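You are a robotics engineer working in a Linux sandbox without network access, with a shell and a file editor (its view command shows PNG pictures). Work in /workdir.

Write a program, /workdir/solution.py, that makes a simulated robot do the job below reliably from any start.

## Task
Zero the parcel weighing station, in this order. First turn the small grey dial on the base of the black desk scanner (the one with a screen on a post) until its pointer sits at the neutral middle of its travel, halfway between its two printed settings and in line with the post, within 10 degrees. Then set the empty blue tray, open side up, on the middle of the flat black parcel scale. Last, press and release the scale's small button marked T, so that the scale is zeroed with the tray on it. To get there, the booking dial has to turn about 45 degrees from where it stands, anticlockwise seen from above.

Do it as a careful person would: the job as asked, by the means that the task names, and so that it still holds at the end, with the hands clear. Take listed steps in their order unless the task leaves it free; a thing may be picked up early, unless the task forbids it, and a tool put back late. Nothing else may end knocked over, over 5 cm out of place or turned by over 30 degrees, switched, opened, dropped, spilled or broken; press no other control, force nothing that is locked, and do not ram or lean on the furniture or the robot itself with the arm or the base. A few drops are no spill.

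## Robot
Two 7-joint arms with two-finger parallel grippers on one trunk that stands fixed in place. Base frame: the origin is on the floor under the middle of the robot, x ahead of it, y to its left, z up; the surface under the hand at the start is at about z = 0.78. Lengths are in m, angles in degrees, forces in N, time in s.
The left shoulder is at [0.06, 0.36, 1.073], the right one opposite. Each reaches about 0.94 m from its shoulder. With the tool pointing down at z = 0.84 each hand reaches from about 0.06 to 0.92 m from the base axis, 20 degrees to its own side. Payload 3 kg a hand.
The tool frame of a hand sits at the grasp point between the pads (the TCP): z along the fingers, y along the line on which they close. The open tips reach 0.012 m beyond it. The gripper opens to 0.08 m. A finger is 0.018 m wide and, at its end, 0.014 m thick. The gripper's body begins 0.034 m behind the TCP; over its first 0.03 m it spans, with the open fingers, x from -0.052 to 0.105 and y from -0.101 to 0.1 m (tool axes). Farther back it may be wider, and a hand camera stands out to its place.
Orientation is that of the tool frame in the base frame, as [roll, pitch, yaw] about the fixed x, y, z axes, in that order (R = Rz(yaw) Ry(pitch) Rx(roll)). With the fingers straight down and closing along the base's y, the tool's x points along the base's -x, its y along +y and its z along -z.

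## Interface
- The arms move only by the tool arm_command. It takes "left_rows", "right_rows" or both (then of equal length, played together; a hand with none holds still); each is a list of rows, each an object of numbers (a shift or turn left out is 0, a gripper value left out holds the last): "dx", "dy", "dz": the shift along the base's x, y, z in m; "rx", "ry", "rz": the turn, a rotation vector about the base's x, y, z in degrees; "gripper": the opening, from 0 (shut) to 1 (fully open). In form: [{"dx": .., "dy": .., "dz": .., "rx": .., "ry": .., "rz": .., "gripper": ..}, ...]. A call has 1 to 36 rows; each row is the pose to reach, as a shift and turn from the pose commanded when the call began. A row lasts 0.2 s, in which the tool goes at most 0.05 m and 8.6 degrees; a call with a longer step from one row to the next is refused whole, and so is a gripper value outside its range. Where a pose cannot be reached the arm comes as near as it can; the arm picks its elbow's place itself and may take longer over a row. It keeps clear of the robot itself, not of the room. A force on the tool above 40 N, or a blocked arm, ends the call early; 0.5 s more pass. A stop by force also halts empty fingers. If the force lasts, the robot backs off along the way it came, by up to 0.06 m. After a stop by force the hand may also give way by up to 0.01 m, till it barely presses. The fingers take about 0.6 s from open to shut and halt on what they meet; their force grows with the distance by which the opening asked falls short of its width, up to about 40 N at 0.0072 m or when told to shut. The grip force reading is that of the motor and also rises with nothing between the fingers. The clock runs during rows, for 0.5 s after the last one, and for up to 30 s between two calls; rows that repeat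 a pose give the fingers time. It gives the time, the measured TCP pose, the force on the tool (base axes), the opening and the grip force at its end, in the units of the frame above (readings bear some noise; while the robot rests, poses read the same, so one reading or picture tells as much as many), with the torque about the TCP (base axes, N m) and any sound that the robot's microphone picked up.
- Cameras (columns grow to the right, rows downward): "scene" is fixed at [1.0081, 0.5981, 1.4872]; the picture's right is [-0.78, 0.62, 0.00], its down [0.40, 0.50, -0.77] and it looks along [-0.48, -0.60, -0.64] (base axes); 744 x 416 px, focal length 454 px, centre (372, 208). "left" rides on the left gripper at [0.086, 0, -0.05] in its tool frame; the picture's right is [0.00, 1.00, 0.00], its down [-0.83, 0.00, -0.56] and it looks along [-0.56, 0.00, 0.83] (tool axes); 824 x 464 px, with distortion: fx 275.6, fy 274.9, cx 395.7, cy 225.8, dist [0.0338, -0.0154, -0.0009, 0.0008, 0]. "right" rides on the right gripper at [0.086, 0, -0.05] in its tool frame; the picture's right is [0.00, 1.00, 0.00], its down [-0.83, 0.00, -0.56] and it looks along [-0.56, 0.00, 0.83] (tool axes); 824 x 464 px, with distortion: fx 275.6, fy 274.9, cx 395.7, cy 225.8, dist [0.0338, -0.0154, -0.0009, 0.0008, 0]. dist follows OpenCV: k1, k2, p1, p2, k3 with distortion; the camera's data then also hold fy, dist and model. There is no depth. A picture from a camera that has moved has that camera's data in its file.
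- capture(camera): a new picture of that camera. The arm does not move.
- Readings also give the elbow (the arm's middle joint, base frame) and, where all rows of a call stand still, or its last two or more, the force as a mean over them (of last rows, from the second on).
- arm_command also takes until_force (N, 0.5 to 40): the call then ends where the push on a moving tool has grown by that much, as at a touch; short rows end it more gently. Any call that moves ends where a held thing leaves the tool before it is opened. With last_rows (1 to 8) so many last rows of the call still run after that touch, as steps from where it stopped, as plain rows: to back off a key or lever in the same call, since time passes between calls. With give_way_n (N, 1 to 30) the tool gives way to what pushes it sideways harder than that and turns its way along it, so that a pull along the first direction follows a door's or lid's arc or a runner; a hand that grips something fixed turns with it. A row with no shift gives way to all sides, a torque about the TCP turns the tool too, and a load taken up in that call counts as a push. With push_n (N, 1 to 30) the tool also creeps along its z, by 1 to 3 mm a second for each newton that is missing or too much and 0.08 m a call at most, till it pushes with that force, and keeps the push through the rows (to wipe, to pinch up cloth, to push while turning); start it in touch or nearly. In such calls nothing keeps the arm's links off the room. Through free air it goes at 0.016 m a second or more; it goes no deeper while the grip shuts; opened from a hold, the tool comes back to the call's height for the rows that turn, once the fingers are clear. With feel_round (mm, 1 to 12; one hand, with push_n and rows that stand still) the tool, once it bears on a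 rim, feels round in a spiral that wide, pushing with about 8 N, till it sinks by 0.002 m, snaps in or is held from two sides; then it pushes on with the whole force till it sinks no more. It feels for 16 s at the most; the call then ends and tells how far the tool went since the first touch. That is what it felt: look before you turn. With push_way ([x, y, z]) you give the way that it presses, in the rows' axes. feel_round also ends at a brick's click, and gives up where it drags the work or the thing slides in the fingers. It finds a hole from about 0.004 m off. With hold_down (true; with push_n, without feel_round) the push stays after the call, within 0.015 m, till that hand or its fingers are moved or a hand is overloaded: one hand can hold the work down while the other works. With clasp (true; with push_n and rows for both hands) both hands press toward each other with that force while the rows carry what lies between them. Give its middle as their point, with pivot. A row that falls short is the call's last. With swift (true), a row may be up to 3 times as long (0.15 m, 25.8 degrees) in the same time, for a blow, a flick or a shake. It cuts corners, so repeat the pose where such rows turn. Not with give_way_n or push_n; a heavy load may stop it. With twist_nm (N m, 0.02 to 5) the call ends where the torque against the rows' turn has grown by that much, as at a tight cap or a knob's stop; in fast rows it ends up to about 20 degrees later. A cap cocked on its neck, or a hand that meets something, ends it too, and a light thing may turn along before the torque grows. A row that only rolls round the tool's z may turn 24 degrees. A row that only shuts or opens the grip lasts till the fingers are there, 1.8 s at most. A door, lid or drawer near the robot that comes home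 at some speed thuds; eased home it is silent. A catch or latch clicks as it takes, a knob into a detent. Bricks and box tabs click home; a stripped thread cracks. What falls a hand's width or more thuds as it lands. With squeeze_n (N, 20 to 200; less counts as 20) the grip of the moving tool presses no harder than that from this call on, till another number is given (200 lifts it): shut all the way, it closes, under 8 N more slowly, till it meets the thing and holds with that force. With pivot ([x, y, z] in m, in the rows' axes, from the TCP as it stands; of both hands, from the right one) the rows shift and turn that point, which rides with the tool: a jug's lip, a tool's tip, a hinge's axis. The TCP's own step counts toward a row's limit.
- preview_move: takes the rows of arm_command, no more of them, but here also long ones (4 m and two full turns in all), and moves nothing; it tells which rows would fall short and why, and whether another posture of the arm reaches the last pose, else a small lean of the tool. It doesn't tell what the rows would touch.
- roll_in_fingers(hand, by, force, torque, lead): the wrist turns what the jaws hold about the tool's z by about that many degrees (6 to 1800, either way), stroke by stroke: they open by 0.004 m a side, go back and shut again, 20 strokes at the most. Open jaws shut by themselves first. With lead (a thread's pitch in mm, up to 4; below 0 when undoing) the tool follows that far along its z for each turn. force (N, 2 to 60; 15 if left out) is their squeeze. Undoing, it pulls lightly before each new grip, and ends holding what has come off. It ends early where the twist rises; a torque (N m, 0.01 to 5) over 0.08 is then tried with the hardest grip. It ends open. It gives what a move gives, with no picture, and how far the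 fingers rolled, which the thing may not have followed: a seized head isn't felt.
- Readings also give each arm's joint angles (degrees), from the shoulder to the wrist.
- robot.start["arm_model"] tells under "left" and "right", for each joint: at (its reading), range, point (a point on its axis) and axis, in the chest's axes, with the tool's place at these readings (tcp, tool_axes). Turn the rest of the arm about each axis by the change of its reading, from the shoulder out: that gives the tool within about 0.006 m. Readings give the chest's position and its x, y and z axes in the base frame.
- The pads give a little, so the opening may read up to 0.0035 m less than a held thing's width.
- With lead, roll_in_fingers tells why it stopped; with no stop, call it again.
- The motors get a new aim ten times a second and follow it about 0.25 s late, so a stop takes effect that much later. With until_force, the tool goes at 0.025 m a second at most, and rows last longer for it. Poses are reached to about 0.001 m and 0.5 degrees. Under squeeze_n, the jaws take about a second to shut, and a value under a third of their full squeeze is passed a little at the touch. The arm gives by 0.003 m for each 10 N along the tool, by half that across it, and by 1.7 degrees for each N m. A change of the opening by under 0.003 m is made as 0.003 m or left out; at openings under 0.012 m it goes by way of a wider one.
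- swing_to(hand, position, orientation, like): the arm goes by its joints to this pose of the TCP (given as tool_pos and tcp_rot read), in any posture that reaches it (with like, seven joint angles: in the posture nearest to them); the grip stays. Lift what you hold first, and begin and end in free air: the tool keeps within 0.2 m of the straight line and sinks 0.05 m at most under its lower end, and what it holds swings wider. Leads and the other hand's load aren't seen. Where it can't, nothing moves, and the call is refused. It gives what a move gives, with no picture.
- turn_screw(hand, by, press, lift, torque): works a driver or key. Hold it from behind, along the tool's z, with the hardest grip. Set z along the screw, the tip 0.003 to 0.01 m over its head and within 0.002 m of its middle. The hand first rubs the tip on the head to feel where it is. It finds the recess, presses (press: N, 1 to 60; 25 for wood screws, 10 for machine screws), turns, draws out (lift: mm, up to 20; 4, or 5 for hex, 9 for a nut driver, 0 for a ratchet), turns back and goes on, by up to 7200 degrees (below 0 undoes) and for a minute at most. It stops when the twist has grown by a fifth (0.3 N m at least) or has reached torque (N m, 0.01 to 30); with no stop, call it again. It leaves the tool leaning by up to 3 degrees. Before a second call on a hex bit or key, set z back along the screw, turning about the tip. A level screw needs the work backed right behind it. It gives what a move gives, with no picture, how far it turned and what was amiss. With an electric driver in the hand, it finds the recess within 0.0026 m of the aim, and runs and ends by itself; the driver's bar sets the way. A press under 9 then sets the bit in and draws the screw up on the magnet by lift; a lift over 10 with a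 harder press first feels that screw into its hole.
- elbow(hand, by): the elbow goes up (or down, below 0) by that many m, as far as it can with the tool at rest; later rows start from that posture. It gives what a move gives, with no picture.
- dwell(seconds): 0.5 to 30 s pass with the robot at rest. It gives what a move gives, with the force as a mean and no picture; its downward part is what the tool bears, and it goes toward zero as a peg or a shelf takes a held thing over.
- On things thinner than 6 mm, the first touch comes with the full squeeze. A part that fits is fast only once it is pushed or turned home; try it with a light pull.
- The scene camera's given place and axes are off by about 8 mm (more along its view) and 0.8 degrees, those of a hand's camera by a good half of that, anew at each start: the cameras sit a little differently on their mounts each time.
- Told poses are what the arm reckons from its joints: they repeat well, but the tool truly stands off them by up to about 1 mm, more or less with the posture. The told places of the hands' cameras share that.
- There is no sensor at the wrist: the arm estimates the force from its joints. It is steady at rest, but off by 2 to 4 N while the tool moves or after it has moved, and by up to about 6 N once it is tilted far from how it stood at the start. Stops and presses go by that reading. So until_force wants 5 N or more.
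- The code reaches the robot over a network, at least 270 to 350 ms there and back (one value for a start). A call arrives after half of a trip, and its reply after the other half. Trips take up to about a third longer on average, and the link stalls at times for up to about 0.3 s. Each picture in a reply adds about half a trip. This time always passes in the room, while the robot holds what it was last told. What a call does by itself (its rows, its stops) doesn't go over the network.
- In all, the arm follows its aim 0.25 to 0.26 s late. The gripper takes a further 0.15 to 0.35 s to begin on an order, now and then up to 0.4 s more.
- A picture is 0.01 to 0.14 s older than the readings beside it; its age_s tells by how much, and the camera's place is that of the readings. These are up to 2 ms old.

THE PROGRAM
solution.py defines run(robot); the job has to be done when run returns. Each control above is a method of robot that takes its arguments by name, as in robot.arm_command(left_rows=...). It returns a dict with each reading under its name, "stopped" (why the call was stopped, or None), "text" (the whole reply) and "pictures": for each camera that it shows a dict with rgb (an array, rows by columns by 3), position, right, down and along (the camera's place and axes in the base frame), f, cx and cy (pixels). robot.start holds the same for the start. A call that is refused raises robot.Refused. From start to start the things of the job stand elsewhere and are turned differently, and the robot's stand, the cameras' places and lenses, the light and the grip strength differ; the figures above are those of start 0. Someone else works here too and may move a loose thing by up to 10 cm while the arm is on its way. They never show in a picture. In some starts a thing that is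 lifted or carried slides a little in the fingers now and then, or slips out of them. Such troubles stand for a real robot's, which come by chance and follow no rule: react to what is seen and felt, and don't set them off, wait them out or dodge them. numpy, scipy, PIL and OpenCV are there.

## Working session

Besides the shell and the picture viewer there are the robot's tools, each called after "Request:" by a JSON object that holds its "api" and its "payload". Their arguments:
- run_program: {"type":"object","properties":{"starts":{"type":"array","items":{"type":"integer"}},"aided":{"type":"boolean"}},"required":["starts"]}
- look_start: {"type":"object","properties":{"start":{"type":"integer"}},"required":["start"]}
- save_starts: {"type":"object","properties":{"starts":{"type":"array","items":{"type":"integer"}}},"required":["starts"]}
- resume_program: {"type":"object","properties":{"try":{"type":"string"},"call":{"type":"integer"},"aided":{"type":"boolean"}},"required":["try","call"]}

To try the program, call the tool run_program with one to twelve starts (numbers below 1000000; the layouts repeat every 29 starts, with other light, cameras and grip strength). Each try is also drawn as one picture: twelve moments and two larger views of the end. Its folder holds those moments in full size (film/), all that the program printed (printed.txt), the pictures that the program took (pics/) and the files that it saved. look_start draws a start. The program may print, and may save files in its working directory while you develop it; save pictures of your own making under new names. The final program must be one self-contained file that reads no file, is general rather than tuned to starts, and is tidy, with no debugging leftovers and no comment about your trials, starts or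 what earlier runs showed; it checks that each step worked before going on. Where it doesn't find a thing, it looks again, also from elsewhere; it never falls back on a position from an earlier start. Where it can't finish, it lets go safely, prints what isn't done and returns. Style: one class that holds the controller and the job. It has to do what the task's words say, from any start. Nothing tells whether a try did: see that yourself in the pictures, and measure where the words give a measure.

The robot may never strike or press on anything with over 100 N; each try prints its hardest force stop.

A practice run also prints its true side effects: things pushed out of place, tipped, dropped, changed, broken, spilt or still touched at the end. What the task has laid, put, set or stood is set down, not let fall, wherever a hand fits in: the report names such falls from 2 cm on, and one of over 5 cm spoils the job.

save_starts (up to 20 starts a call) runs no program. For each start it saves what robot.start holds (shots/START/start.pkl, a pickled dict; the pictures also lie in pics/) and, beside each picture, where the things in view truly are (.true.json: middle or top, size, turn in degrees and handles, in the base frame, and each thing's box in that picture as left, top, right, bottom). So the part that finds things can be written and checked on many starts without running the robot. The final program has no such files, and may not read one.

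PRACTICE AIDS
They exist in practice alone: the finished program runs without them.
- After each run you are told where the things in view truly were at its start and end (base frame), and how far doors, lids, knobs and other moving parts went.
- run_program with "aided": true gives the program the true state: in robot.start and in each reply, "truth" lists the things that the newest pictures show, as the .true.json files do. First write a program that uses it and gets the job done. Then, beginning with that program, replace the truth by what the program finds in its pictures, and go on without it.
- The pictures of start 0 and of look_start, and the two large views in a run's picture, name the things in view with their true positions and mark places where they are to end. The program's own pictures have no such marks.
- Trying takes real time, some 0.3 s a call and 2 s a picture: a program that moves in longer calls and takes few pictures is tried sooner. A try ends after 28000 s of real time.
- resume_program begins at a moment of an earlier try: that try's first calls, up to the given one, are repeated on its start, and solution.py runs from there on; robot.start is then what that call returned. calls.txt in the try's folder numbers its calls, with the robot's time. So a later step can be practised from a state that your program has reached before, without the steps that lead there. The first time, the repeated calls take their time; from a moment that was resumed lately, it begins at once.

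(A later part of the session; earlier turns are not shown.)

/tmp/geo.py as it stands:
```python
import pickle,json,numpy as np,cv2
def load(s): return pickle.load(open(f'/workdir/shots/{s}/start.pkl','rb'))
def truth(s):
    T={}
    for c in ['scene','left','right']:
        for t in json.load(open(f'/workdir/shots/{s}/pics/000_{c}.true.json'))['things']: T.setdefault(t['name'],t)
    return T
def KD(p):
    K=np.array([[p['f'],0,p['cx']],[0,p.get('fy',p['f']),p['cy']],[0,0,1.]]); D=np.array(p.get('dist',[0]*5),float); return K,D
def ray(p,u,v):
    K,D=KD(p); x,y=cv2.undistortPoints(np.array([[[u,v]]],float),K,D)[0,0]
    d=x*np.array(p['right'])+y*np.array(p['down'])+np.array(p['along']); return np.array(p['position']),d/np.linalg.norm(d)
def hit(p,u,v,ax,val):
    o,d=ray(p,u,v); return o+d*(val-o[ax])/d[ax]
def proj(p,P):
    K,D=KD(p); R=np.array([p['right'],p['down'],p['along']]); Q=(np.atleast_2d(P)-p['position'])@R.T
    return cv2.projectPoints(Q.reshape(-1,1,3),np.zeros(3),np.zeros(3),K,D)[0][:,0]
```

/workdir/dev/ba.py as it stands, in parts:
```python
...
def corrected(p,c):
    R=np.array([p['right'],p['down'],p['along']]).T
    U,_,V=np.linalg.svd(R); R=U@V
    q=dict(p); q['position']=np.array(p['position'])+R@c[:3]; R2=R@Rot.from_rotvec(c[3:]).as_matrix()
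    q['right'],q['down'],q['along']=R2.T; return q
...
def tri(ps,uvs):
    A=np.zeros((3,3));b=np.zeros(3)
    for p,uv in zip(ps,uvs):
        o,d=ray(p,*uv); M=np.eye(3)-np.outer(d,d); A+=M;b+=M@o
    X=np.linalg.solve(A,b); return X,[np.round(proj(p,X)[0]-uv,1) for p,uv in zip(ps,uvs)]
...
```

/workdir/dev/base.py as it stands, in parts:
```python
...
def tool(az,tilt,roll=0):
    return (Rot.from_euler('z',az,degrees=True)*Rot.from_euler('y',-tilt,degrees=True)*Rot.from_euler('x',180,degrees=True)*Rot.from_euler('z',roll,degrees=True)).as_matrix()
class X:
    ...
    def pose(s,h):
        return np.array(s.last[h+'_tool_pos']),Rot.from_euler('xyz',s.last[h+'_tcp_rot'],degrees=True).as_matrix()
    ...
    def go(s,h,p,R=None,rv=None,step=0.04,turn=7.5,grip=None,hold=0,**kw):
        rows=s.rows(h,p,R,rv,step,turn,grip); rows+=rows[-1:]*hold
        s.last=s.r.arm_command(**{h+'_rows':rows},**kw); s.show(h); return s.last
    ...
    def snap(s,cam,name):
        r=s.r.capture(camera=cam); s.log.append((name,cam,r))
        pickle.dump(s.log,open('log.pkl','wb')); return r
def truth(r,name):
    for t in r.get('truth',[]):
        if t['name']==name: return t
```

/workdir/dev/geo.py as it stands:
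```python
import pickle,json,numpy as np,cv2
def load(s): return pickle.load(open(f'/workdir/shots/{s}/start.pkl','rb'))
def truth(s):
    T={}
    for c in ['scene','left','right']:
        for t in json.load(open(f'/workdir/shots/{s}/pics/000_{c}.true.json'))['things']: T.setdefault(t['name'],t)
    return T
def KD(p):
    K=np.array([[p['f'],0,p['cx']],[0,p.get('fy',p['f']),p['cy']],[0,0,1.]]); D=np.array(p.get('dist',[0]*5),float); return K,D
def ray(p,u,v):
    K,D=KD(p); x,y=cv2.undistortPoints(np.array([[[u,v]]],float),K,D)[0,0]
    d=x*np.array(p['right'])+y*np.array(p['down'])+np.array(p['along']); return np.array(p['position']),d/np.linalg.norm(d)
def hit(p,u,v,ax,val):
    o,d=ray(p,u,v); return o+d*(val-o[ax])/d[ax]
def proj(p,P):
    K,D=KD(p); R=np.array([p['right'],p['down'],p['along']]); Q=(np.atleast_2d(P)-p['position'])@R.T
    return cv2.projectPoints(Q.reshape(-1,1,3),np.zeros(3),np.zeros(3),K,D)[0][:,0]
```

View /workdir/v/a.png

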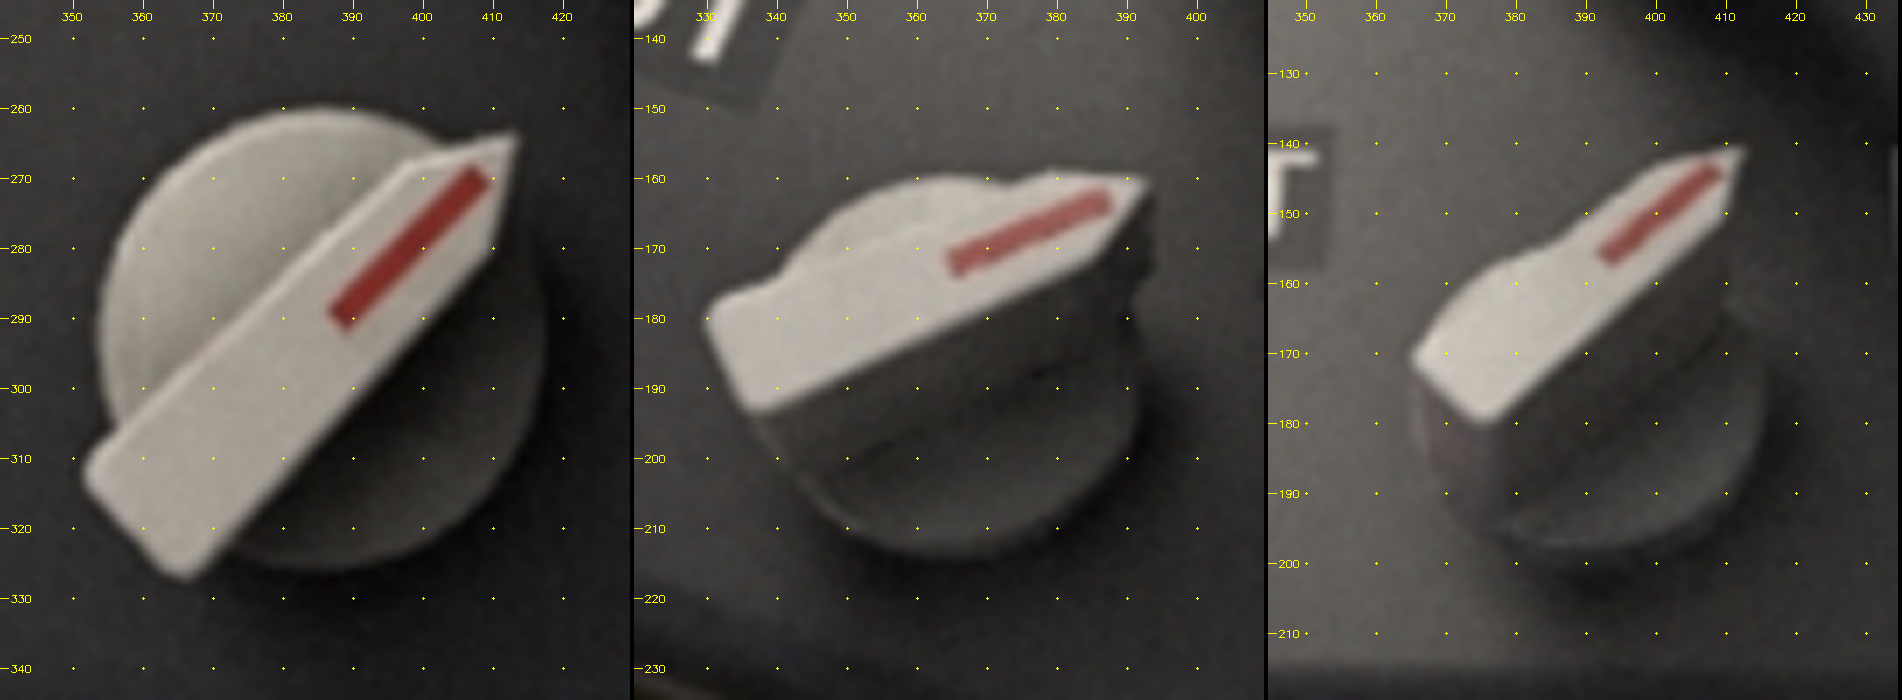

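View /workdir/v/b.png

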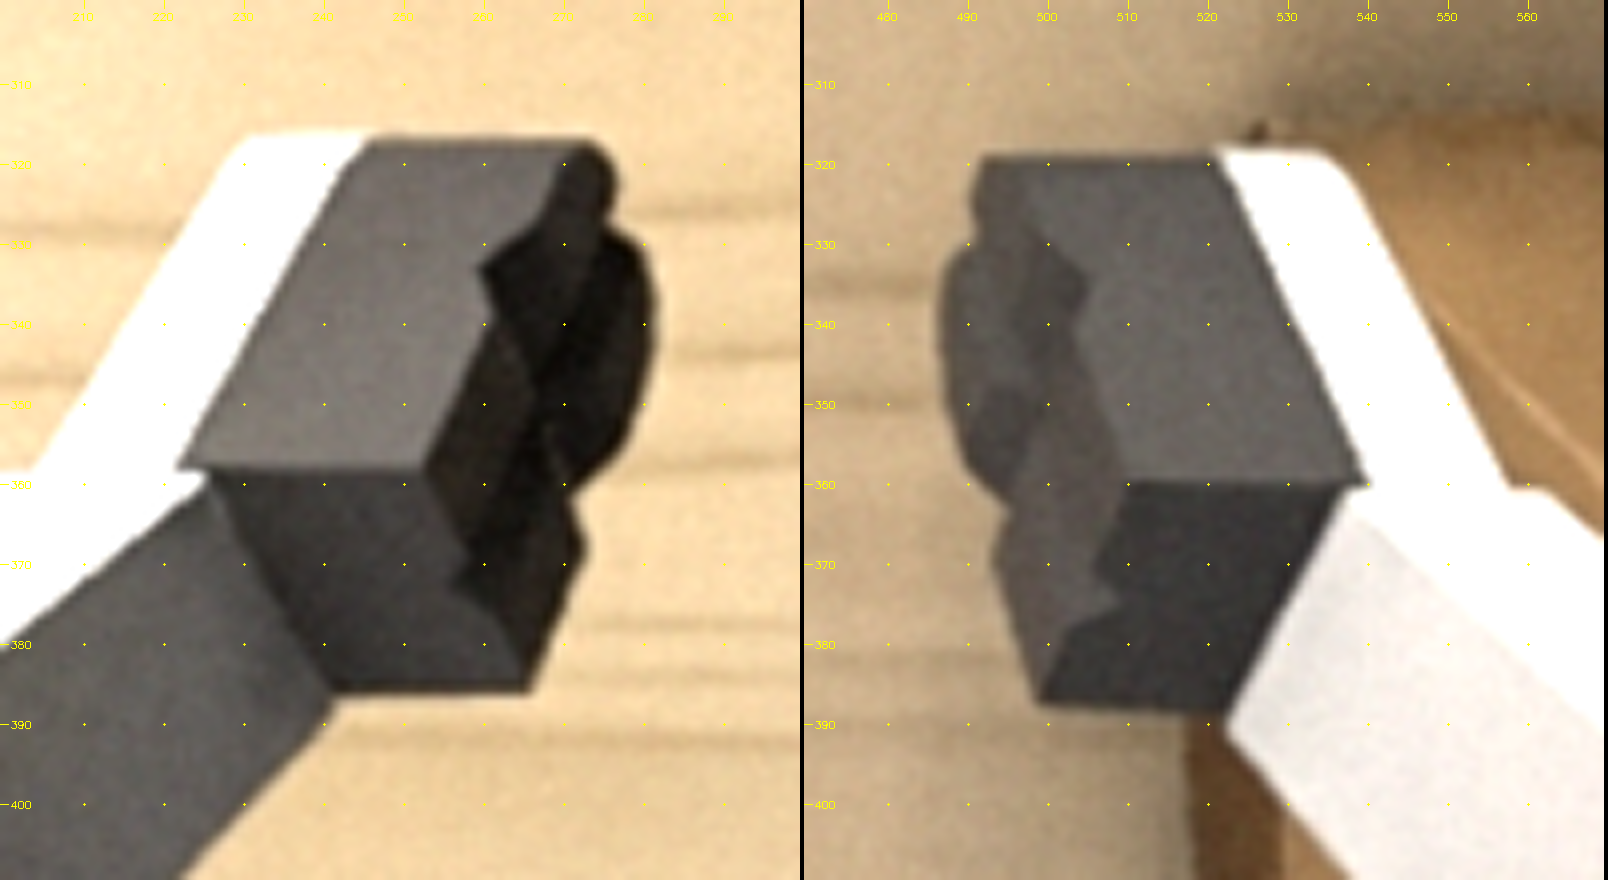

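```bash
cd /workdir; python3 - <<'E'
import sys; sys.path.insert(0,'dev')
from ba import *; from zoom import *
np.set_printoptions(precision=4,suppress=True,linewidth=150)
L=pickle.load(open('runs/003_start1/log.pkl','rb'))
P=[r['pictures']['left'] for n,c,r in L if c=='left']
c=np.load('dev/c1.npy'); Q=[corrected(p,c) for p in P]
V=[Q[4],Q[6],Q[7]]
D=np.array([0.965,0.18,0])
for n,uv in {'tip':[(413.5,263.7),(393.3,160.3),(412.7,140.5)],'stripe in':[(387.7,290.3),(364.5,172.7),(392.5,156.7)],'stripe out':[(408.3,269.2),(387.3,163),(408.5,143.5)],
  'tailL':[(350.8,311.5),(329.3,178.5),(364.7,170.5)],'tailR':[(365.7,328.3),(336,194),(375,180.5)],'shoulderR':[(409.7,280),(385.5,171.5),(409.7,150.5)]}.items():
    X,e=tri(V,uv); print(n,X-D,np.hypot(*(X-D)[:2]),e)
print('bar foot R tail',tri([Q[6],Q[7]],[(345,202.5),(377.5,195)]))
for z in [0.812,0.814,0.816,0.818]:
    print(z,[hit(Q[4],u,v,2,z)-D for u,v in [(353.3,292),(417.7,293),(386,259.7),(385,326)]])
# blobs
for p in Q[1:]:
    hsv=cv2.cvtColor(p['rgb'],cv2.COLOR_RGB2HSV)
    out=[]
    for X0,m in [([0.975,0.085,0.816],(hsv[...,0]>12)&(hsv[...,0]<28)&(hsv[...,1]>170)),([0.975,0.275,0.816],((hsv[...,0]<8)|(hsv[...,0]>172))&(hsv[...,1]>140))]:
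        u,v=proj(p,np.array(X0))[0]; yy,xx=np.nonzero(m); k=np.hypot(xx-u,yy-v)<35
        out.append(hit(p,xx[k].mean(),yy[k].mean(),2,0.815))
    print(out)
E
```

```text
tip [ 0.0148 -0.0126  0.8344] 0.019450478532197942 [array([0.2, 0.2]), array([0.4, 0.1]), array([-0.5, -0.1])]
stripe in [ 0.0032 -0.0011  0.8346] 0.0033967142979380565 [array([-0. ,  0.1]), array([0.2, 0.1]), array([-0.2, -0.1])]
stripe out [ 0.0123 -0.0102  0.8347] 0.01600692362710469 [array([0.1, 0.3]), array([ 0.4, -0.1]), array([-0.3,  0. ])]
tailL [-0.0058  0.0146  0.8342] 0.015724476246673388 [array([0.3, 0.2]), array([0.4, 0.1]), array([-0.6, -0.1])]
tailR [-0.0125  0.0082  0.8347] 0.014926028505909471 [array([-0.3, -0. ]), array([0.1, 0.2]), array([ 0.1, -0.1])]
shoulderR [ 0.0077 -0.0109  0.8344] 0.013321583575168477 [array([0.2, 0.1]), array([0.2, 0. ]), array([-0.3, -0. ])]
bar foot R tail (array([0.9541, 0.1881, 0.8143]), [array([-0., -0.]), array([0., 0.])])
0.812 [array([0.0017, 0.0172, 0.812 ]), array([ 0.0013, -0.016 ,  0.812 ]), array([0.0183, 0.0005, 0.812 ]), array([-0.0149,  0.0007,  0.812 ])]
0.814 [array([0.0017, 0.0169, 0.814 ]), array([ 0.0013, -0.0159,  0.814 ]), array([0.0182, 0.0004, 0.814 ]), array([-0.0146,  0.0006,  0.814 ])]
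0.816 [array([0.0018, 0.0166, 0.816 ]), array([ 0.0014, -0.0157,  0.816 ]), array([0.018 , 0.0004, 0.816 ]), array([-0.0143,  0.0006,  0.816 ])]
0.818 [array([0.0019, 0.0164, 0.818 ]), array([ 0.0015, -0.0155,  0.818 ]), array([0.0179, 0.0003, 0.818 ]), array([-0.014 ,  0.0005,  0.818 ])]
[array([0.976 , 0.0853, 0.815 ]), array([0.9757, 0.2754, 0.815 ])]
[array([0.9766, 0.0852, 0.815 ]), array([0.9771, 0.2761, 0.815 ])]
[array([0.9769, 0.0854, 0.815 ]), array([0.9768, 0.2761, 0.815 ])]
[array([0.9765, 0.0857, 0.815 ]), array([0.9763, 0.2766, 0.815 ])]
[array([0.9768, 0.0862, 0.815 ]), array([0.9767, 0.2762, 0.815 ])]
[array([0.9765, 0.0854, 0.815 ]), array([0.9772, 0.2768, 0.815 ])]
[array([0.9762, 0.0851, 0.815 ]), array([0.9776, 0.2765, 0.815 ])]
```

```bash
cd /workdir; cat dev/base.py > solution.py; cat >> solution.py <<'E'
def run(robot):
    x=X(robot)
    D=np.array(truth(robot.start,'booking dial')['centre']); print(D)
    x.go('left',[0.48,0.33,1.03],rv=[0,0,-180])
    x.go('left',[0.55,D[1]+0.02,1.0],tool(0,15))
    x.go('left',[0.72,D[1],0.93],tool(0,25))
    x.go('left',[D[0]-0.12,D[1],0.90],tool(0,40))
    x.go('left',[D[0]-0.04,D[1],0.87],tool(0,45),step=0.02,grip=0.5)
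    x.snap('left','d')
    x.go('left',[D[0]-0.017,D[1],0.836],tool(0,45),step=0.005,hold=2)
    x.snap('left','e'); x.snap('scene','e')
    def now(): print('   DIAL',truth(x.last,'booking dial')['now'])
    for a in [-45,-38,-30,-22,-15,-8,0]:
        r=np.radians(a); cx=-0.016*np.cos(r)-0.0047*np.sin(r); cy=-0.016*np.sin(r)+0.0047*np.cos(r)
        x.go('left',[D[0]+cx-0.009,D[1]+cy-0.02,0.836],tool(0,45),step=0.002,hold=3); now()
        if a in(-22,0): x.snap('left',str(a))
    x.go('left',[D[0]-0.025,D[1],0.836],tool(0,45),step=0.004,hold=3); now()
    x.last=robot.dwell(seconds=5); now()
    x.go('left',[D[0]-0.017,D[1],0.836],tool(0,45),step=0.004,hold=3); now()
    x.go('left',[D[0]-0.017,D[1],0.836],tool(0,45),step=0.004,hold=8,grip=0,squeeze_n=20); now()
    x.snap('left','sq')
    x.go('left',[D[0]-0.017,D[1],0.836],tool(0,45),step=0.004,hold=4,grip=0.5); now()
    x.go('left',[D[0]-0.04,D[1],0.87],tool(0,45),step=0.01);now()
    x.snap('left','end')
    x.go('left',[0.72,D[1],0.93],tool(0,25))
    x.last=robot.dwell(seconds=10); now()
E
```

```text
(no output)
```

Request:
{"api": "run_program", "payload": {"starts": [1], "aided": true}}

```text
start 1: the program ran to its end; ended at 62 s after 28 calls; force stops 0; side effects: none; picture: runs/004_start1/film.png
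truly, at the start (base frame, m): booking dial middle [0.965, 0.18, 0.819], turned to 45.0 degrees (shut -45.0, open 45.0); weighing tray middle [0.401, -0.248, 0.795], turned -100.0 degrees; parcel scale pan top [0.738, 0.18, 0.808], turned -90.0 degrees; parcel scale tare button middle [0.605, 0.099, 0.809], slid to -0.0 (shut 0.0, open 0.002); mailing bag middle [0.615, 0.441, 0.793], turned -164.0 degrees; ink pad middle [0.693, -0.16, 0.787], turned -90.0 degrees; delivery card middle [0.58, -0.06, 0.78], turned -90.0 degrees; ink pad lid middle [0.766, -0.16, 0.784], turned to 178.0 degrees (shut 0.0, open 178.0); rubber stamp middle [0.72, -0.03, 0.819], turned -90.0 degrees; parcel scale middle [0.72, 0.18, 0.794], turned -90.0 degrees; stained parcel middle [0.39, 0.0, 0.832], turned -90.0 degrees; print key middle [0.898, -0.1, 0.858], slid to -0.0 (shut 0.0, open 0.003); scanner trigger middle [0.959, -0.25, 0.885], slid to -0.0 (shut 0.0, open 0.004); printer lid latch middle [0.933, -0.105, 0.864], slid to -0.0 (shut 0.0, open 0.006); printer power switch middle [0.897, -0.02, 0.859], turned to -12.0 degrees (shut -12.0, open 12.0)
truly, at the end (base frame, m): booking dial middle [0.965, 0.18, 0.819], turned to -0.2 degrees (shut -45.0, open 45.0); weighing tray middle [0.401, -0.248, 0.795], turned -100.0 degrees; parcel scale pan top [0.738, 0.18, 0.808], turned -90.0 degrees; parcel scale tare button middle [0.605, 0.099, 0.809], slid to -0.0 (shut 0.0, open 0.002); parcel scale middle [0.72, 0.18, 0.794], turned -90.0 degrees; rubber stamp middle [0.72, -0.03, 0.819], turned -90.0 degrees; desk scanner middle [0.889, 0.18, 1.032], turned -90.0 degrees; printer power switch middle [0.897, -0.02, 0.859], turned to -12.0 degrees (shut -12.0, open 12.0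); scanner power switch middle [0.975, 0.275, 0.814], turned to -12.0 degrees (shut -12.0, open 12.0); clear key middle [0.975, 0.085, 0.813], slid to -0.0 (shut 0.0, open 0.003); mailing bag middle [0.615, 0.441, 0.793], turned -164.0 degrees; delivery card middle [0.58, -0.06, 0.78], turned -90.0 degrees; mailing bag middle [0.879, 0.432, 0.796], turned -104.0 degrees; print key middle [0.898, -0.1, 0.858], slid to -0.0 (shut 0.0, open 0.003); ink pad middle [0.693, -0.16, 0.787], turned -90.0 degrees; label printer middle [0.946, -0.06, 0.82], turned -90.0 degrees
truly, parts that move: booking dial turns from -45 (shut) to 45 (open) degrees: 45 at the start, -1.3 to 45 on the way, -0.2 at the end; parcel scale tare button slides from 0 (shut) to 2 (open) mm: -0 at the start, -0 to -0 on the way, -0 at the end; ink pad lid turns from 0 (shut) to 178 (open) degrees: 178 at the start, 178 to 178 on the way, 178 at the end; print key slides from 0 (shut) to 3 (open) mm: -0 at the start, -0 to -0 on the way, -0 at the end; scanner trigger slides from 0 (shut) to 4 (open) mm: -0 at the start, -0 to -0 on the way, -0 at the end; printer lid latch slides from 0 (shut) to 6 (open) mm: -0 at the start, -0 to -0 on the way, -0 at the end; printer power switch turns from -12 (shut) to 12 (open) degrees: -12 at the start, -12 to -12 on the way, -12 at the end; scanner power switch turns from -12 (shut) to 12 (open) degrees: -12 at the start, -12 to -12 on the way, -12 at the end
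13.9, 16.4, -151.5] stop None pics []
    ["left joints allow a turn about the tool's z of: [60.0, -290.0]"]
   DIAL 36.1
t 27.0 left [0.9422, 0.1658, 0.8365] [-180.0, -45.4, -0.3] F [-1.7, -1.1, 0.3] T [0.14, -0.15, 0.1] w 0.0401 0.1 q [15.9, 78.8, -8.6, 42.5, -14.4, 15.5, -150.3] stop None pics []
    ["left joints allow a turn about the tool's z of: [70.0, -290.0]"]
   DIAL 2.0
t 28.6 left [0.9405, 0.1669, 0.8365] [-179.8, -44.7, -0.4] F [-0.9, -3.0, 0.3] T [0.26, -0.11, 0.16] w 0.0401 0.0 q [15.8, 77.7, -8.3, 44.1, -14.5, 15.6, -150.6] stop None pics []
    ["left joints allow a turn about the tool's z of: [70.0, -300.0]"]
   DIAL 2.0
t 30.5 left [0.9394, 0.1645, 0.8361] [180.0, -45.4, 0.2] F [-0.7, -2.3, 1.3] T [0.27, -0.06, 0.04] w 0.0401 0.1 q [16.6, 77.7, -9.6, 44.7, -14.7, 14.7, -148.7] stop None pics []
    ["left joints allow a turn about the tool's z of: [70.0, -290.0]"]
   DIAL -1.3
t 33.4 left [0.9411, 0.1798, 0.8363] [-179.8, -44.8, 0.1] F [-1.0, -2.2, -1.0] T [0.2, -0.31, 0.14] w 0.0401 0.1 q [15.1, 76.7, -8.3, 46.1, -14.8, 14.4, -150.5] stop None pics []
    ["left joints allow a turn about the tool's z of: [70.0, -300.0]"]
   DIAL -1.3
   DIAL -1.3
t 41.1 left [0.9469, 0.1804, 0.8355] [179.6, -45.1, 0.0] F [-0.4, -2.2, -0.5] T [0.03, -0.18, 0.2] w 0.0401 0.1 q [13.9, 80.0, -6.6, 40.3, -14.2, 16.3, -152.7] stop None pics []
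    ["left joints allow a turn about the tool's z of: [60.0, -290.0]"]
   DIAL -1.3
t 43.8 left [0.9483, 0.1798, 0.8358] [180.0, -44.7, 0.1] F [-0.1, -2.5, -0.2] T [0.11, -0.27, 0.34] w 0.0098 20.9 q [13.9, 81.3, -6.7, 37.6, -14.1, 18.2, -152.7] stop None pics []
    ["left joints allow a turn about the tool's z of: [60.0, -290.0]"]
   DIAL -0.2
t 46.4 left [0.9482, 0.18, 0.8362] [-179.6, -45.1, -0.1] F [-1.0, -3.0, 0.5] T [0.18, -0.21, 0.35] w 0.0398 0.0 q [14.2, 81.0, -7.3, 38.3, -14.4, 17.6, -152.0] stop None pics []
    ["left joints allow a turn about the tool's z of: [60.0, -290.0]"]
   DIAL -0.2
t 48.3 left [0.9245, 0.1796, 0.8696] [180.0, -45.0, 0.1] F [-0.2, -1.5, -0.2] T [0.09, -0.13, -0.04] w 0.0398 0.1 q [16.7, 66.1, -9.5, 61.1, -16.9, 9.8, -148.1] stop None pics []
    ["left joints allow a turn about the tool's z of: [80.0, -310.0]"]
   DIAL -0.2
t 51.0 left [0.7208, 0.1803, 0.9302] [179.8, -25.1, -0.2] F [0.2, -1.6, 0.2] T [0.16, -0.11, -0.03] w 0.0398 0.1 q [20.5, 25.4, -5.8, 114.3, -13.7, 16.5, -152.1] stop None pics []
    ["left joints allow a turn about the tool's z of: [80.0, -320.0]"]
   DIAL -0.2
```

```bash
cd /workdir; d=$(ls -d runs/* | tail -1); echo $d; grep -v "joints allow" $d/printed.txt; ls $d/pics/*.png
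```

```text
runs/004_start1
[0.965 0.18  0.819]
t 5.6 left [0.4797, 0.3304, 1.03] [179.8, -0.2, -0.2] F [-0.4, -0.9, -0.5] T [0.22, -0.1, 0.07] w 0.0799 0.0 q [19.0, -19.8, -14.7, 145.6, -5.9, 53.6, -171.5] stop None pics []
t 7.2 left [0.55, 0.1992, 0.9998] [-179.8, -14.6, 0.0] F [0.0, -1.2, 1.7] T [-0.11, -0.05, 0.06] w 0.0799 0.0 q [24.0, -5.3, -5.3, 140.5, -10.4, 31.4, -153.0] stop None pics []
t 9.1 left [0.7205, 0.181, 0.9307] [-179.9, -25.1, 0.0] F [-1.0, -2.0, 1.3] T [0.07, -0.11, 0.16] w 0.0799 0.0 q [20.9, 25.3, -6.3, 114.3, -14.2, 16.7, -151.4] stop None pics []
t 10.7 left [0.8446, 0.1791, 0.9004] [179.6, -39.9, 0.5] F [-1.1, -2.1, 0.1] T [0.11, -0.08, 0.11] w 0.0799 0.1 q [22.6, 47.0, -12.9, 90.3, -15.2, 5.0, -148.0] stop None pics []
t 12.6 left [0.9248, 0.1805, 0.869] [-179.9, -45.0, 0.0] F [-1.9, -2.1, -0.9] T [0.2, -0.41, 0.17] w 0.0401 0.1 q [17.2, 66.3, -10.2, 61.1, -14.9, 9.7, -149.5] stop None pics []
t 16.2 left [0.9485, 0.1804, 0.8362] [180.0, -45.1, 0.0] F [-0.8, -1.5, 0.2] T [0.13, -0.09, 0.18] w 0.0401 0.1 q [14.2, 80.9, -7.4, 38.6, -13.4, 17.3, -152.8] stop None pics []
t 19.3 left [0.9477, 0.1742, 0.836] [180.0, -45.1, 0.0] F [-1.1, -0.7, 1.0] T [0.09, -0.06, 0.07] w 0.0401 0.1 q [14.7, 81.5, -7.7, 37.3, -13.5, 18.0, -152.2] stop None pics []
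   DIAL 45.0
t 20.9 left [0.9469, 0.1737, 0.836] [180.0, -45.1, 0.0] F [-0.3, -1.3, 1.2] T [0.18, -0.05, 0.23] w 0.0401 0.3 q [14.8, 80.9, -7.8, 38.4, -13.6, 17.5, -151.9] stop None pics []
   DIAL 44.7
t 22.8 left [0.9442, 0.1733, 0.8359] [-179.9, -45.1, 0.1] F [0.6, 2.2, 0.9] T [0.11, -0.06, 0.22] w 0.0403 1.3 q [15.3, 79.2, -8.4, 41.8, -14.0, 16.0, -150.9] stop None pics []
   DIAL 42.3
t 24.6 left [0.9429, 0.172, 0.8353] [179.8, -44.5, 0.1] F [-2.5, 4.5, -1.8] T [0.24, -0.2, 0.38] w 0.0408 3.0 q [15.2, 78.8, -7.7, 42.2, -13.9, 16.4, -151.5] stop None pics []
   DIAL 36.1
t 27.0 left [0.9422, 0.1658, 0.8365] [-180.0, -45.4, -0.3] F [-1.7, -1.1, 0.3] T [0.14, -0.15, 0.1] w 0.0401 0.1 q [15.9, 78.8, -8.6, 42.5, -14.4, 15.5, -150.3] stop None pics []
   DIAL 2.0
t 28.6 left [0.9405, 0.1669, 0.8365] [-179.8, -44.7, -0.4] F [-0.9, -3.0, 0.3] T [0.26, -0.11, 0.16] w 0.0401 0.0 q [15.8, 77.7, -8.3, 44.1, -14.5, 15.6, -150.6] stop None pics []
   DIAL 2.0
t 30.5 left [0.9394, 0.1645, 0.8361] [180.0, -45.4, 0.2] F [-0.7, -2.3, 1.3] T [0.27, -0.06, 0.04] w 0.0401 0.1 q [16.6, 77.7, -9.6, 44.7, -14.7, 14.7, -148.7] stop None pics []
   DIAL -1.3
t 33.4 left [0.9411, 0.1798, 0.8363] [-179.8, -44.8, 0.1] F [-1.0, -2.2, -1.0] T [0.2, -0.31, 0.14] w 0.0401 0.1 q [15.1, 76.7, -8.3, 46.1, -14.8, 14.4, -150.5] stop None pics []
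   DIAL -1.3
   DIAL -1.3
t 41.1 left [0.9469, 0.1804, 0.8355] [179.6, -45.1, 0.0] F [-0.4, -2.2, -0.5] T [0.03, -0.18, 0.2] w 0.0401 0.1 q [13.9, 80.0, -6.6, 40.3, -14.2, 16.3, -152.7] stop None pics []
   DIAL -1.3
t 43.8 left [0.9483, 0.1798, 0.8358] [180.0, -44.7, 0.1] F [-0.1, -2.5, -0.2] T [0.11, -0.27, 0.34] w 0.0098 20.9 q [13.9, 81.3, -6.7, 37.6, -14.1, 18.2, -152.7] stop None pics []
   DIAL -0.2
t 46.4 left [0.9482, 0.18, 0.8362] [-179.6, -45.1, -0.1] F [-1.0, -3.0, 0.5] T [0.18, -0.21, 0.35] w 0.0398 0.0 q [14.2, 81.0, -7.3, 38.3, -14.4, 17.6, -152.0] stop None pics []
   DIAL -0.2
t 48.3 left [0.9245, 0.1796, 0.8696] [180.0, -45.0, 0.1] F [-0.2, -1.5, -0.2] T [0.09, -0.13, -0.04] w 0.0398 0.1 q [16.7, 66.1, -9.5, 61.1, -16.9, 9.8, -148.1] stop None pics []
   DIAL -0.2
t 51.0 left [0.7208, 0.1803, 0.9302] [179.8, -25.1, -0.2] F [0.2, -1.6, 0.2] T [0.16, -0.11, -0.03] w 0.0398 0.1 q [20.5, 25.4, -5.8, 114.3, -13.7, 16.5, -152.1] stop None pics []
   DIAL -0.2
runs/004_start1/pics/000_left.png
runs/004_start1/pics/000_right.png
runs/004_start1/pics/000_scene.png
runs/004_start1/pics/008_left.png
runs/004_start1/pics/011_left.png
runs/004_start1/pics/012_scene.png
runs/004_start1/pics/018_left.png
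runs/004_start1/pics/023_left.png
runs/004_start1/pics/029_left.png
runs/004_start1/pics/033_left.png
```

```bash
cd /workdir; cat dev/base.py > solution.py; cat >> solution.py <<'E'
def wrap(a): return (a+180)%360-180
def run(robot):
    x=X(robot)
    def tr(n='weighing tray'):
        t=truth(x.last,n)
        print('   ',n,t and (t['centre'],t.get('yaw'),t.get('tilt'),t.get('foot_top_z'),t.get('now'))); return t
    pan=np.array(truth(robot.start,'parcel scale pan')['top']); B=np.array(truth(robot.start,'parcel scale tare button')['centre'])
    x.go('right',[0.40,-0.66,1.17],rv=[0,0,-50])
    x.go('left',[0.45,0.25,1.08],rv=[0,0,-90])
    x.go('left',[0.38,-0.10,1.08],tool(90,20))
    x.last['truth']=x.snap('left','survey')['truth']; t=tr()
    C=np.array(t['centre']); P=pan[:2]+[-0.348,-0.18]
    best=None
    for k in (90,-90):
        a=t['yaw']+k; n=np.array([np.cos(np.radians(a)),np.sin(np.radians(a))]); g=C[:2]+n*0.092
        e=g+n*0.1; clear=np.linalg.norm(np.maximum(abs(e-P)-[0.07,0.045],0))
        for s in (-90,90):
            psi=(a+s+110)%360-110
            if not -75<psi<215: continue
            cost=(clear<0.04)*1000+(s==90)*100+abs(psi-90)*0.2
            if best is None or cost<best[0]: best=(cost,g,psi,s)
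    _,g,psi,s=best; print(best)
    x.go('left',[g[0],g[1],1.0],tool(90,0))
    x.go('left',[g[0],g[1],0.95],rv=[0,0,psi-90],grip=0.6)
    x.last['truth']=x.snap('left','above')['truth']; t=tr()
    def aim(t):
        a=psi-s; a=a+wrap(2*(t['yaw']+90-a))/2; n=np.array([np.cos(np.radians(a)),np.sin(np.radians(a))]); return np.array(t['centre'][:2])+n*0.092,a+s
    g,psi=aim(t)
    x.go('left',[g[0],g[1],0.85],tool(psi,0))
    x.last['truth']=x.snap('left','near')['truth']; t=tr(); g,psi=aim(t)
    x.go('left',[g[0],g[1],0.85],tool(psi,0))
    x.go('left',[g[0],g[1],0.80],tool(psi,0),step=0.015)
    x.snap('left','pre')
    x.go('left',[g[0],g[1],0.80],tool(psi,0),grip=0,hold=4); tr()
    x.snap('left','grip')
    x.go('left',[g[0],g[1],0.83],tool(psi,0),step=0.01,hold=3); tr()
    x.snap('left','lift')
    x.go('left',[g[0],g[1],0.94],tool(psi,0),step=0.02); tr()
    G=pan[:2]+[0.092*np.sign(s),0]
    mid=np.array([0.55+0.092*np.sign(s),-0.1])
    x.go('left',[mid[0],mid[1],0.94],rv=[0,0,90-psi],step=0.025); tr()
    x.snap('left','mid')
    x.go('left',[G[0],G[1],0.92],tool(90,0),step=0.025); tr()
    x.go('left',[G[0],G[1],0.85],tool(90,0),step=0.015); tr()
    x.snap('left','over')
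    x.go('left',[G[0],G[1],0.826],tool(90,0),step=0.005,until_force=6); tr()
    p,R=x.pose('left')
    x.go('left',p,R,grip=0.5,hold=3); tr()
    x.go('left',p+[0,0,0.07],R,step=0.015); tr()
    x.go('left',[B[0]-0.02,B[1]+0.03,0.95],tool(90,0),grip=0)
    x.go('left',[B[0],B[1]+0.05,0.98],tool(0,25),grip=0)
    x.snap('left','placed')
    x.go('left',[B[0],B[1],0.85],tool(0,0))
    x.snap('left','btn')
    x.go('left',[B[0],B[1],0.815],tool(0,0),step=0.004,until_force=7,hold=2); tr('parcel scale tare button')
    x.snap('left','pressed')
    x.go('left',[B[0],B[1],0.87],tool(0,0),step=0.015)
    x.go('left',[B[0],B[1]+0.05,0.98],tool(0,25))
    x.snap('left','end')
E
sed -i "s/        extra=\[l for l in L\['text'\].split('\\\\n') if not l.startswith(('left_','right_','t:','chest'))\]/        extra=[l for l in L['text'].split('\\\\n') if not l.startswith(('left_','right_','t:','chest','left joints','right joints'))]/" solution.py dev/base.py; grep -n "extra=" solution.py
```

```text
29:        extra=[l for l in L['text'].split('\n') if not l.startswith(('left_','right_','t:','chest','left joints','right joints'))]
```

Request:
{"api": "run_program", "payload": {"starts": [1], "aided": true}}

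```text
start 1: the program ran to its end; ended at 57 s after 35 calls; force stops 0; side effects: none; picture: runs/005_start1/film.png
truly, at the start (base frame, m): booking dial middle [0.965, 0.18, 0.819], turned to 45.0 degrees (shut -45.0, open 45.0); weighing tray middle [0.401, -0.248, 0.795], turned -100.0 degrees; parcel scale pan top [0.738, 0.18, 0.808], turned -90.0 degrees; parcel scale tare button middle [0.605, 0.099, 0.809], slid to -0.0 (shut 0.0, open 0.002); mailing bag middle [0.615, 0.441, 0.793], turned -164.0 degrees; ink pad middle [0.693, -0.16, 0.787], turned -90.0 degrees; delivery card middle [0.58, -0.06, 0.78], turned -90.0 degrees; ink pad lid middle [0.766, -0.16, 0.784], turned to 178.0 degrees (shut 0.0, open 178.0); rubber stamp middle [0.72, -0.03, 0.819], turned -90.0 degrees; parcel scale middle [0.72, 0.18, 0.794], turned -90.0 degrees; stained parcel middle [0.39, 0.0, 0.832], turned -90.0 degrees; print key middle [0.898, -0.1, 0.858], slid to -0.0 (shut 0.0, open 0.003); scanner trigger middle [0.959, -0.25, 0.885], slid to -0.0 (shut 0.0, open 0.004); printer lid latch middle [0.933, -0.105, 0.864], slid to -0.0 (shut 0.0, open 0.006); printer power switch middle [0.897, -0.02, 0.859], turned to -12.0 degrees (shut -12.0, open 12.0)
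truly, at the end (base frame, m): booking dial middle [0.965, 0.18, 0.819], turned to 45.0 degrees (shut -45.0, open 45.0); weighing tray middle [0.732, 0.18, 0.823], turned -90.0 degrees; parcel scale pan top [0.738, 0.18, 0.808], turned -90.0 degrees; parcel scale tare button middle [0.605, 0.099, 0.809], slid to -0.0 (shut 0.0, open 0.002); parcel scale middle [0.72, 0.18, 0.794], turned -90.0 degrees; rubber stamp middle [0.72, -0.03, 0.819], turned -90.0 degrees; delivery card middle [0.58, -0.06, 0.78], turned -90.0 degrees; stained parcel middle [0.39, 0.0, 0.832], turned -90.0 degrees; mailing bag middle [0.615, 0.441, 0.793], turned -164.0 degrees; printer power switch middle [0.897, -0.02, 0.859], turned to -12.0 degrees (shut -12.0, open 12.0); desk scanner middle [0.889, 0.18, 1.032], turned -90.0 degrees; ink pad middle [0.693, -0.16, 0.787], turned -90.0 degrees; ink pad lid middle [0.766, -0.16, 0.784], turned to 178.0 degrees (shut 0.0, open 178.0); print key middle [0.898, -0.1, 0.858], slid to -0.0 (shut 0.0, open 0.003); clear key middle [0.975, 0.085, 0.813], slid to -0.0 (shut 0.0, open 0.003); scanner power switch middle [0.975, 0.275, 0.814], turned to -12.0 degrees (shut -12.0, open 12.0)
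truly, parts that move: booking dial turns from -45 (shut) to 45 (open) degrees: 45 at the start, 45 to 45 on the way, 45 at the end; parcel scale tare button slides from 0 (shut) to 2 (open) mm: -0 at the start, -0 to 1.6 on the way, -0 at the end; ink pad lid turns from 0 (shut) to 178 (open) degrees: 178 at the start, 178 to 178 on the way, 178 at the end; print key slides from 0 (shut) to 3 (open) mm: -0 at the start, -0 to -0 on the way, -0 at the end; scanner trigger slides from 0 (shut) to 4 (open) mm: -0 at the start, -0 to -0 on the way, -0 at the end; printer lid latch slides from 0 (shut) to 6 (open) mm: -0 at the start, -0 to -0 on the way, -0 at the end; printer power switch turns from -12 (shut) to 12 (open) degrees: -12 at the start, -12 to -12 on the way, -12 at the end; scanner power switch turns from -12 (shut) to 12 (open) degrees: -12 at the start, -12 to -12 on the way, -12 at the end
-1.2, -3.0, 1.0] T [0.16, -0.16, 0.02] w 0.0024 37.4 q [2.8, 32.4, 14.4, 112.9, -13.2, 36.1, -64.3] stop stopped in row 5 (left hand): the force on the tool changed by as much as was asked; the commanded pose now lies on the row's line, as far along as the tool got pics []
    ["stopped in row 5 (left hand): the force on the tool changed by as much as was asked; the commanded pose now lies on the row's line, as far along as the tool got"]
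    weighing tray ([0.732, 0.18, 0.823], -90.0, 0, [0.808, 0.838], None)
t 39.9 left [0.6462, 0.1803, 0.8282] [-179.9, -0.4, 89.9] F [-0.1, -0.6, -0.2] T [0.2, -0.14, 0.05] w 0.0403 0.0 q [3.0, 32.4, 14.3, 112.7, -13.4, 36.6, -64.1] stop None pics []
    weighing tray ([0.732, 0.18, 0.823], -90.0, 0, [0.808, 0.838], None)
t 41.7 left [0.6463, 0.18, 0.8982] [179.7, 0.0, 89.9] F [-0.9, -1.1, -1.0] T [0.09, -0.2, -0.12] w 0.0403 0.2 q [1.1, 24.6, 16.7, 113.3, -10.2, 43.2, -66.3] stop None pics []
    weighing tray ([0.732, 0.18, 0.823], -90.0, 0, [0.808, 0.838], None)
t 43.4 left [0.5857, 0.1292, 0.95] [180.0, 0.3, 90.0] F [-1.9, -0.7, -0.9] T [-0.02, -0.37, 0.04] w 0.0 26.9 q [3.6, 13.8, 20.6, 120.7, -6.3, 46.4, -62.0] stop None pics []
t 46.8 left [0.6052, 0.1486, 0.9798] [-180.0, -25.3, 0.0] F [-0.4, -0.7, -0.7] T [0.04, -0.25, -0.03] w 0.0 26.5 q [-2.3, 6.6, 22.5, 132.9, -33.3, 19.9, -131.0] stop None pics []
t 49.2 left [0.6044, 0.0987, 0.8499] [-179.6, 0.2, 0.0] F [-0.3, 0.0, -0.3] T [-0.21, -0.24, 0.11] w 0.0 26.1 q [-0.4, 30.9, 26.7, 114.6, -21.7, 39.6, -140.0] stop None pics []
t 52.5 left [0.6053, 0.0989, 0.8212] [-180.0, -0.1, 0.0] F [-0.8, 0.5, 2.4] T [-0.09, -0.14, 0.11] w 0.0 26.2 q [0.6, 34.3, 25.1, 114.2, -23.8, 36.4, -138.7] stop stopped in row 10 (left hand): the force on the tool changed by as much as was asked; the commanded pose now lies on the row's line, as far along as the tool got pics []
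    ['heard: click', "stopped in row 10 (left hand): the force on the tool changed by as much as was asked; the commanded pose now lies on the row's line, as far along as the tool got"]
    parcel scale tare button ([0.605, 0.099, 0.807], None, None, None, 0.0016)
t 54.7 left [0.6051, 0.0996, 0.8693] [-180.0, -0.1, 0.0] F [-1.3, -1.3, -1.4] T [0.11, -0.38, -0.02] w 0.0 26.2 q [-1.8, 28.7, 28.2, 115.0, -20.4, 40.9, -141.0] stop None pics []
t 56.5 left [0.6046, 0.1485, 0.9802] [-180.0, -24.9, -0.1] F [-1.3, -2.0, -1.1] T [0.28, -0.31, 0.17] w 0.0 26.7 q [-3.8, 6.6, 24.2, 132.8, -32.6, 20.4, -131.8] stop None pics []
```

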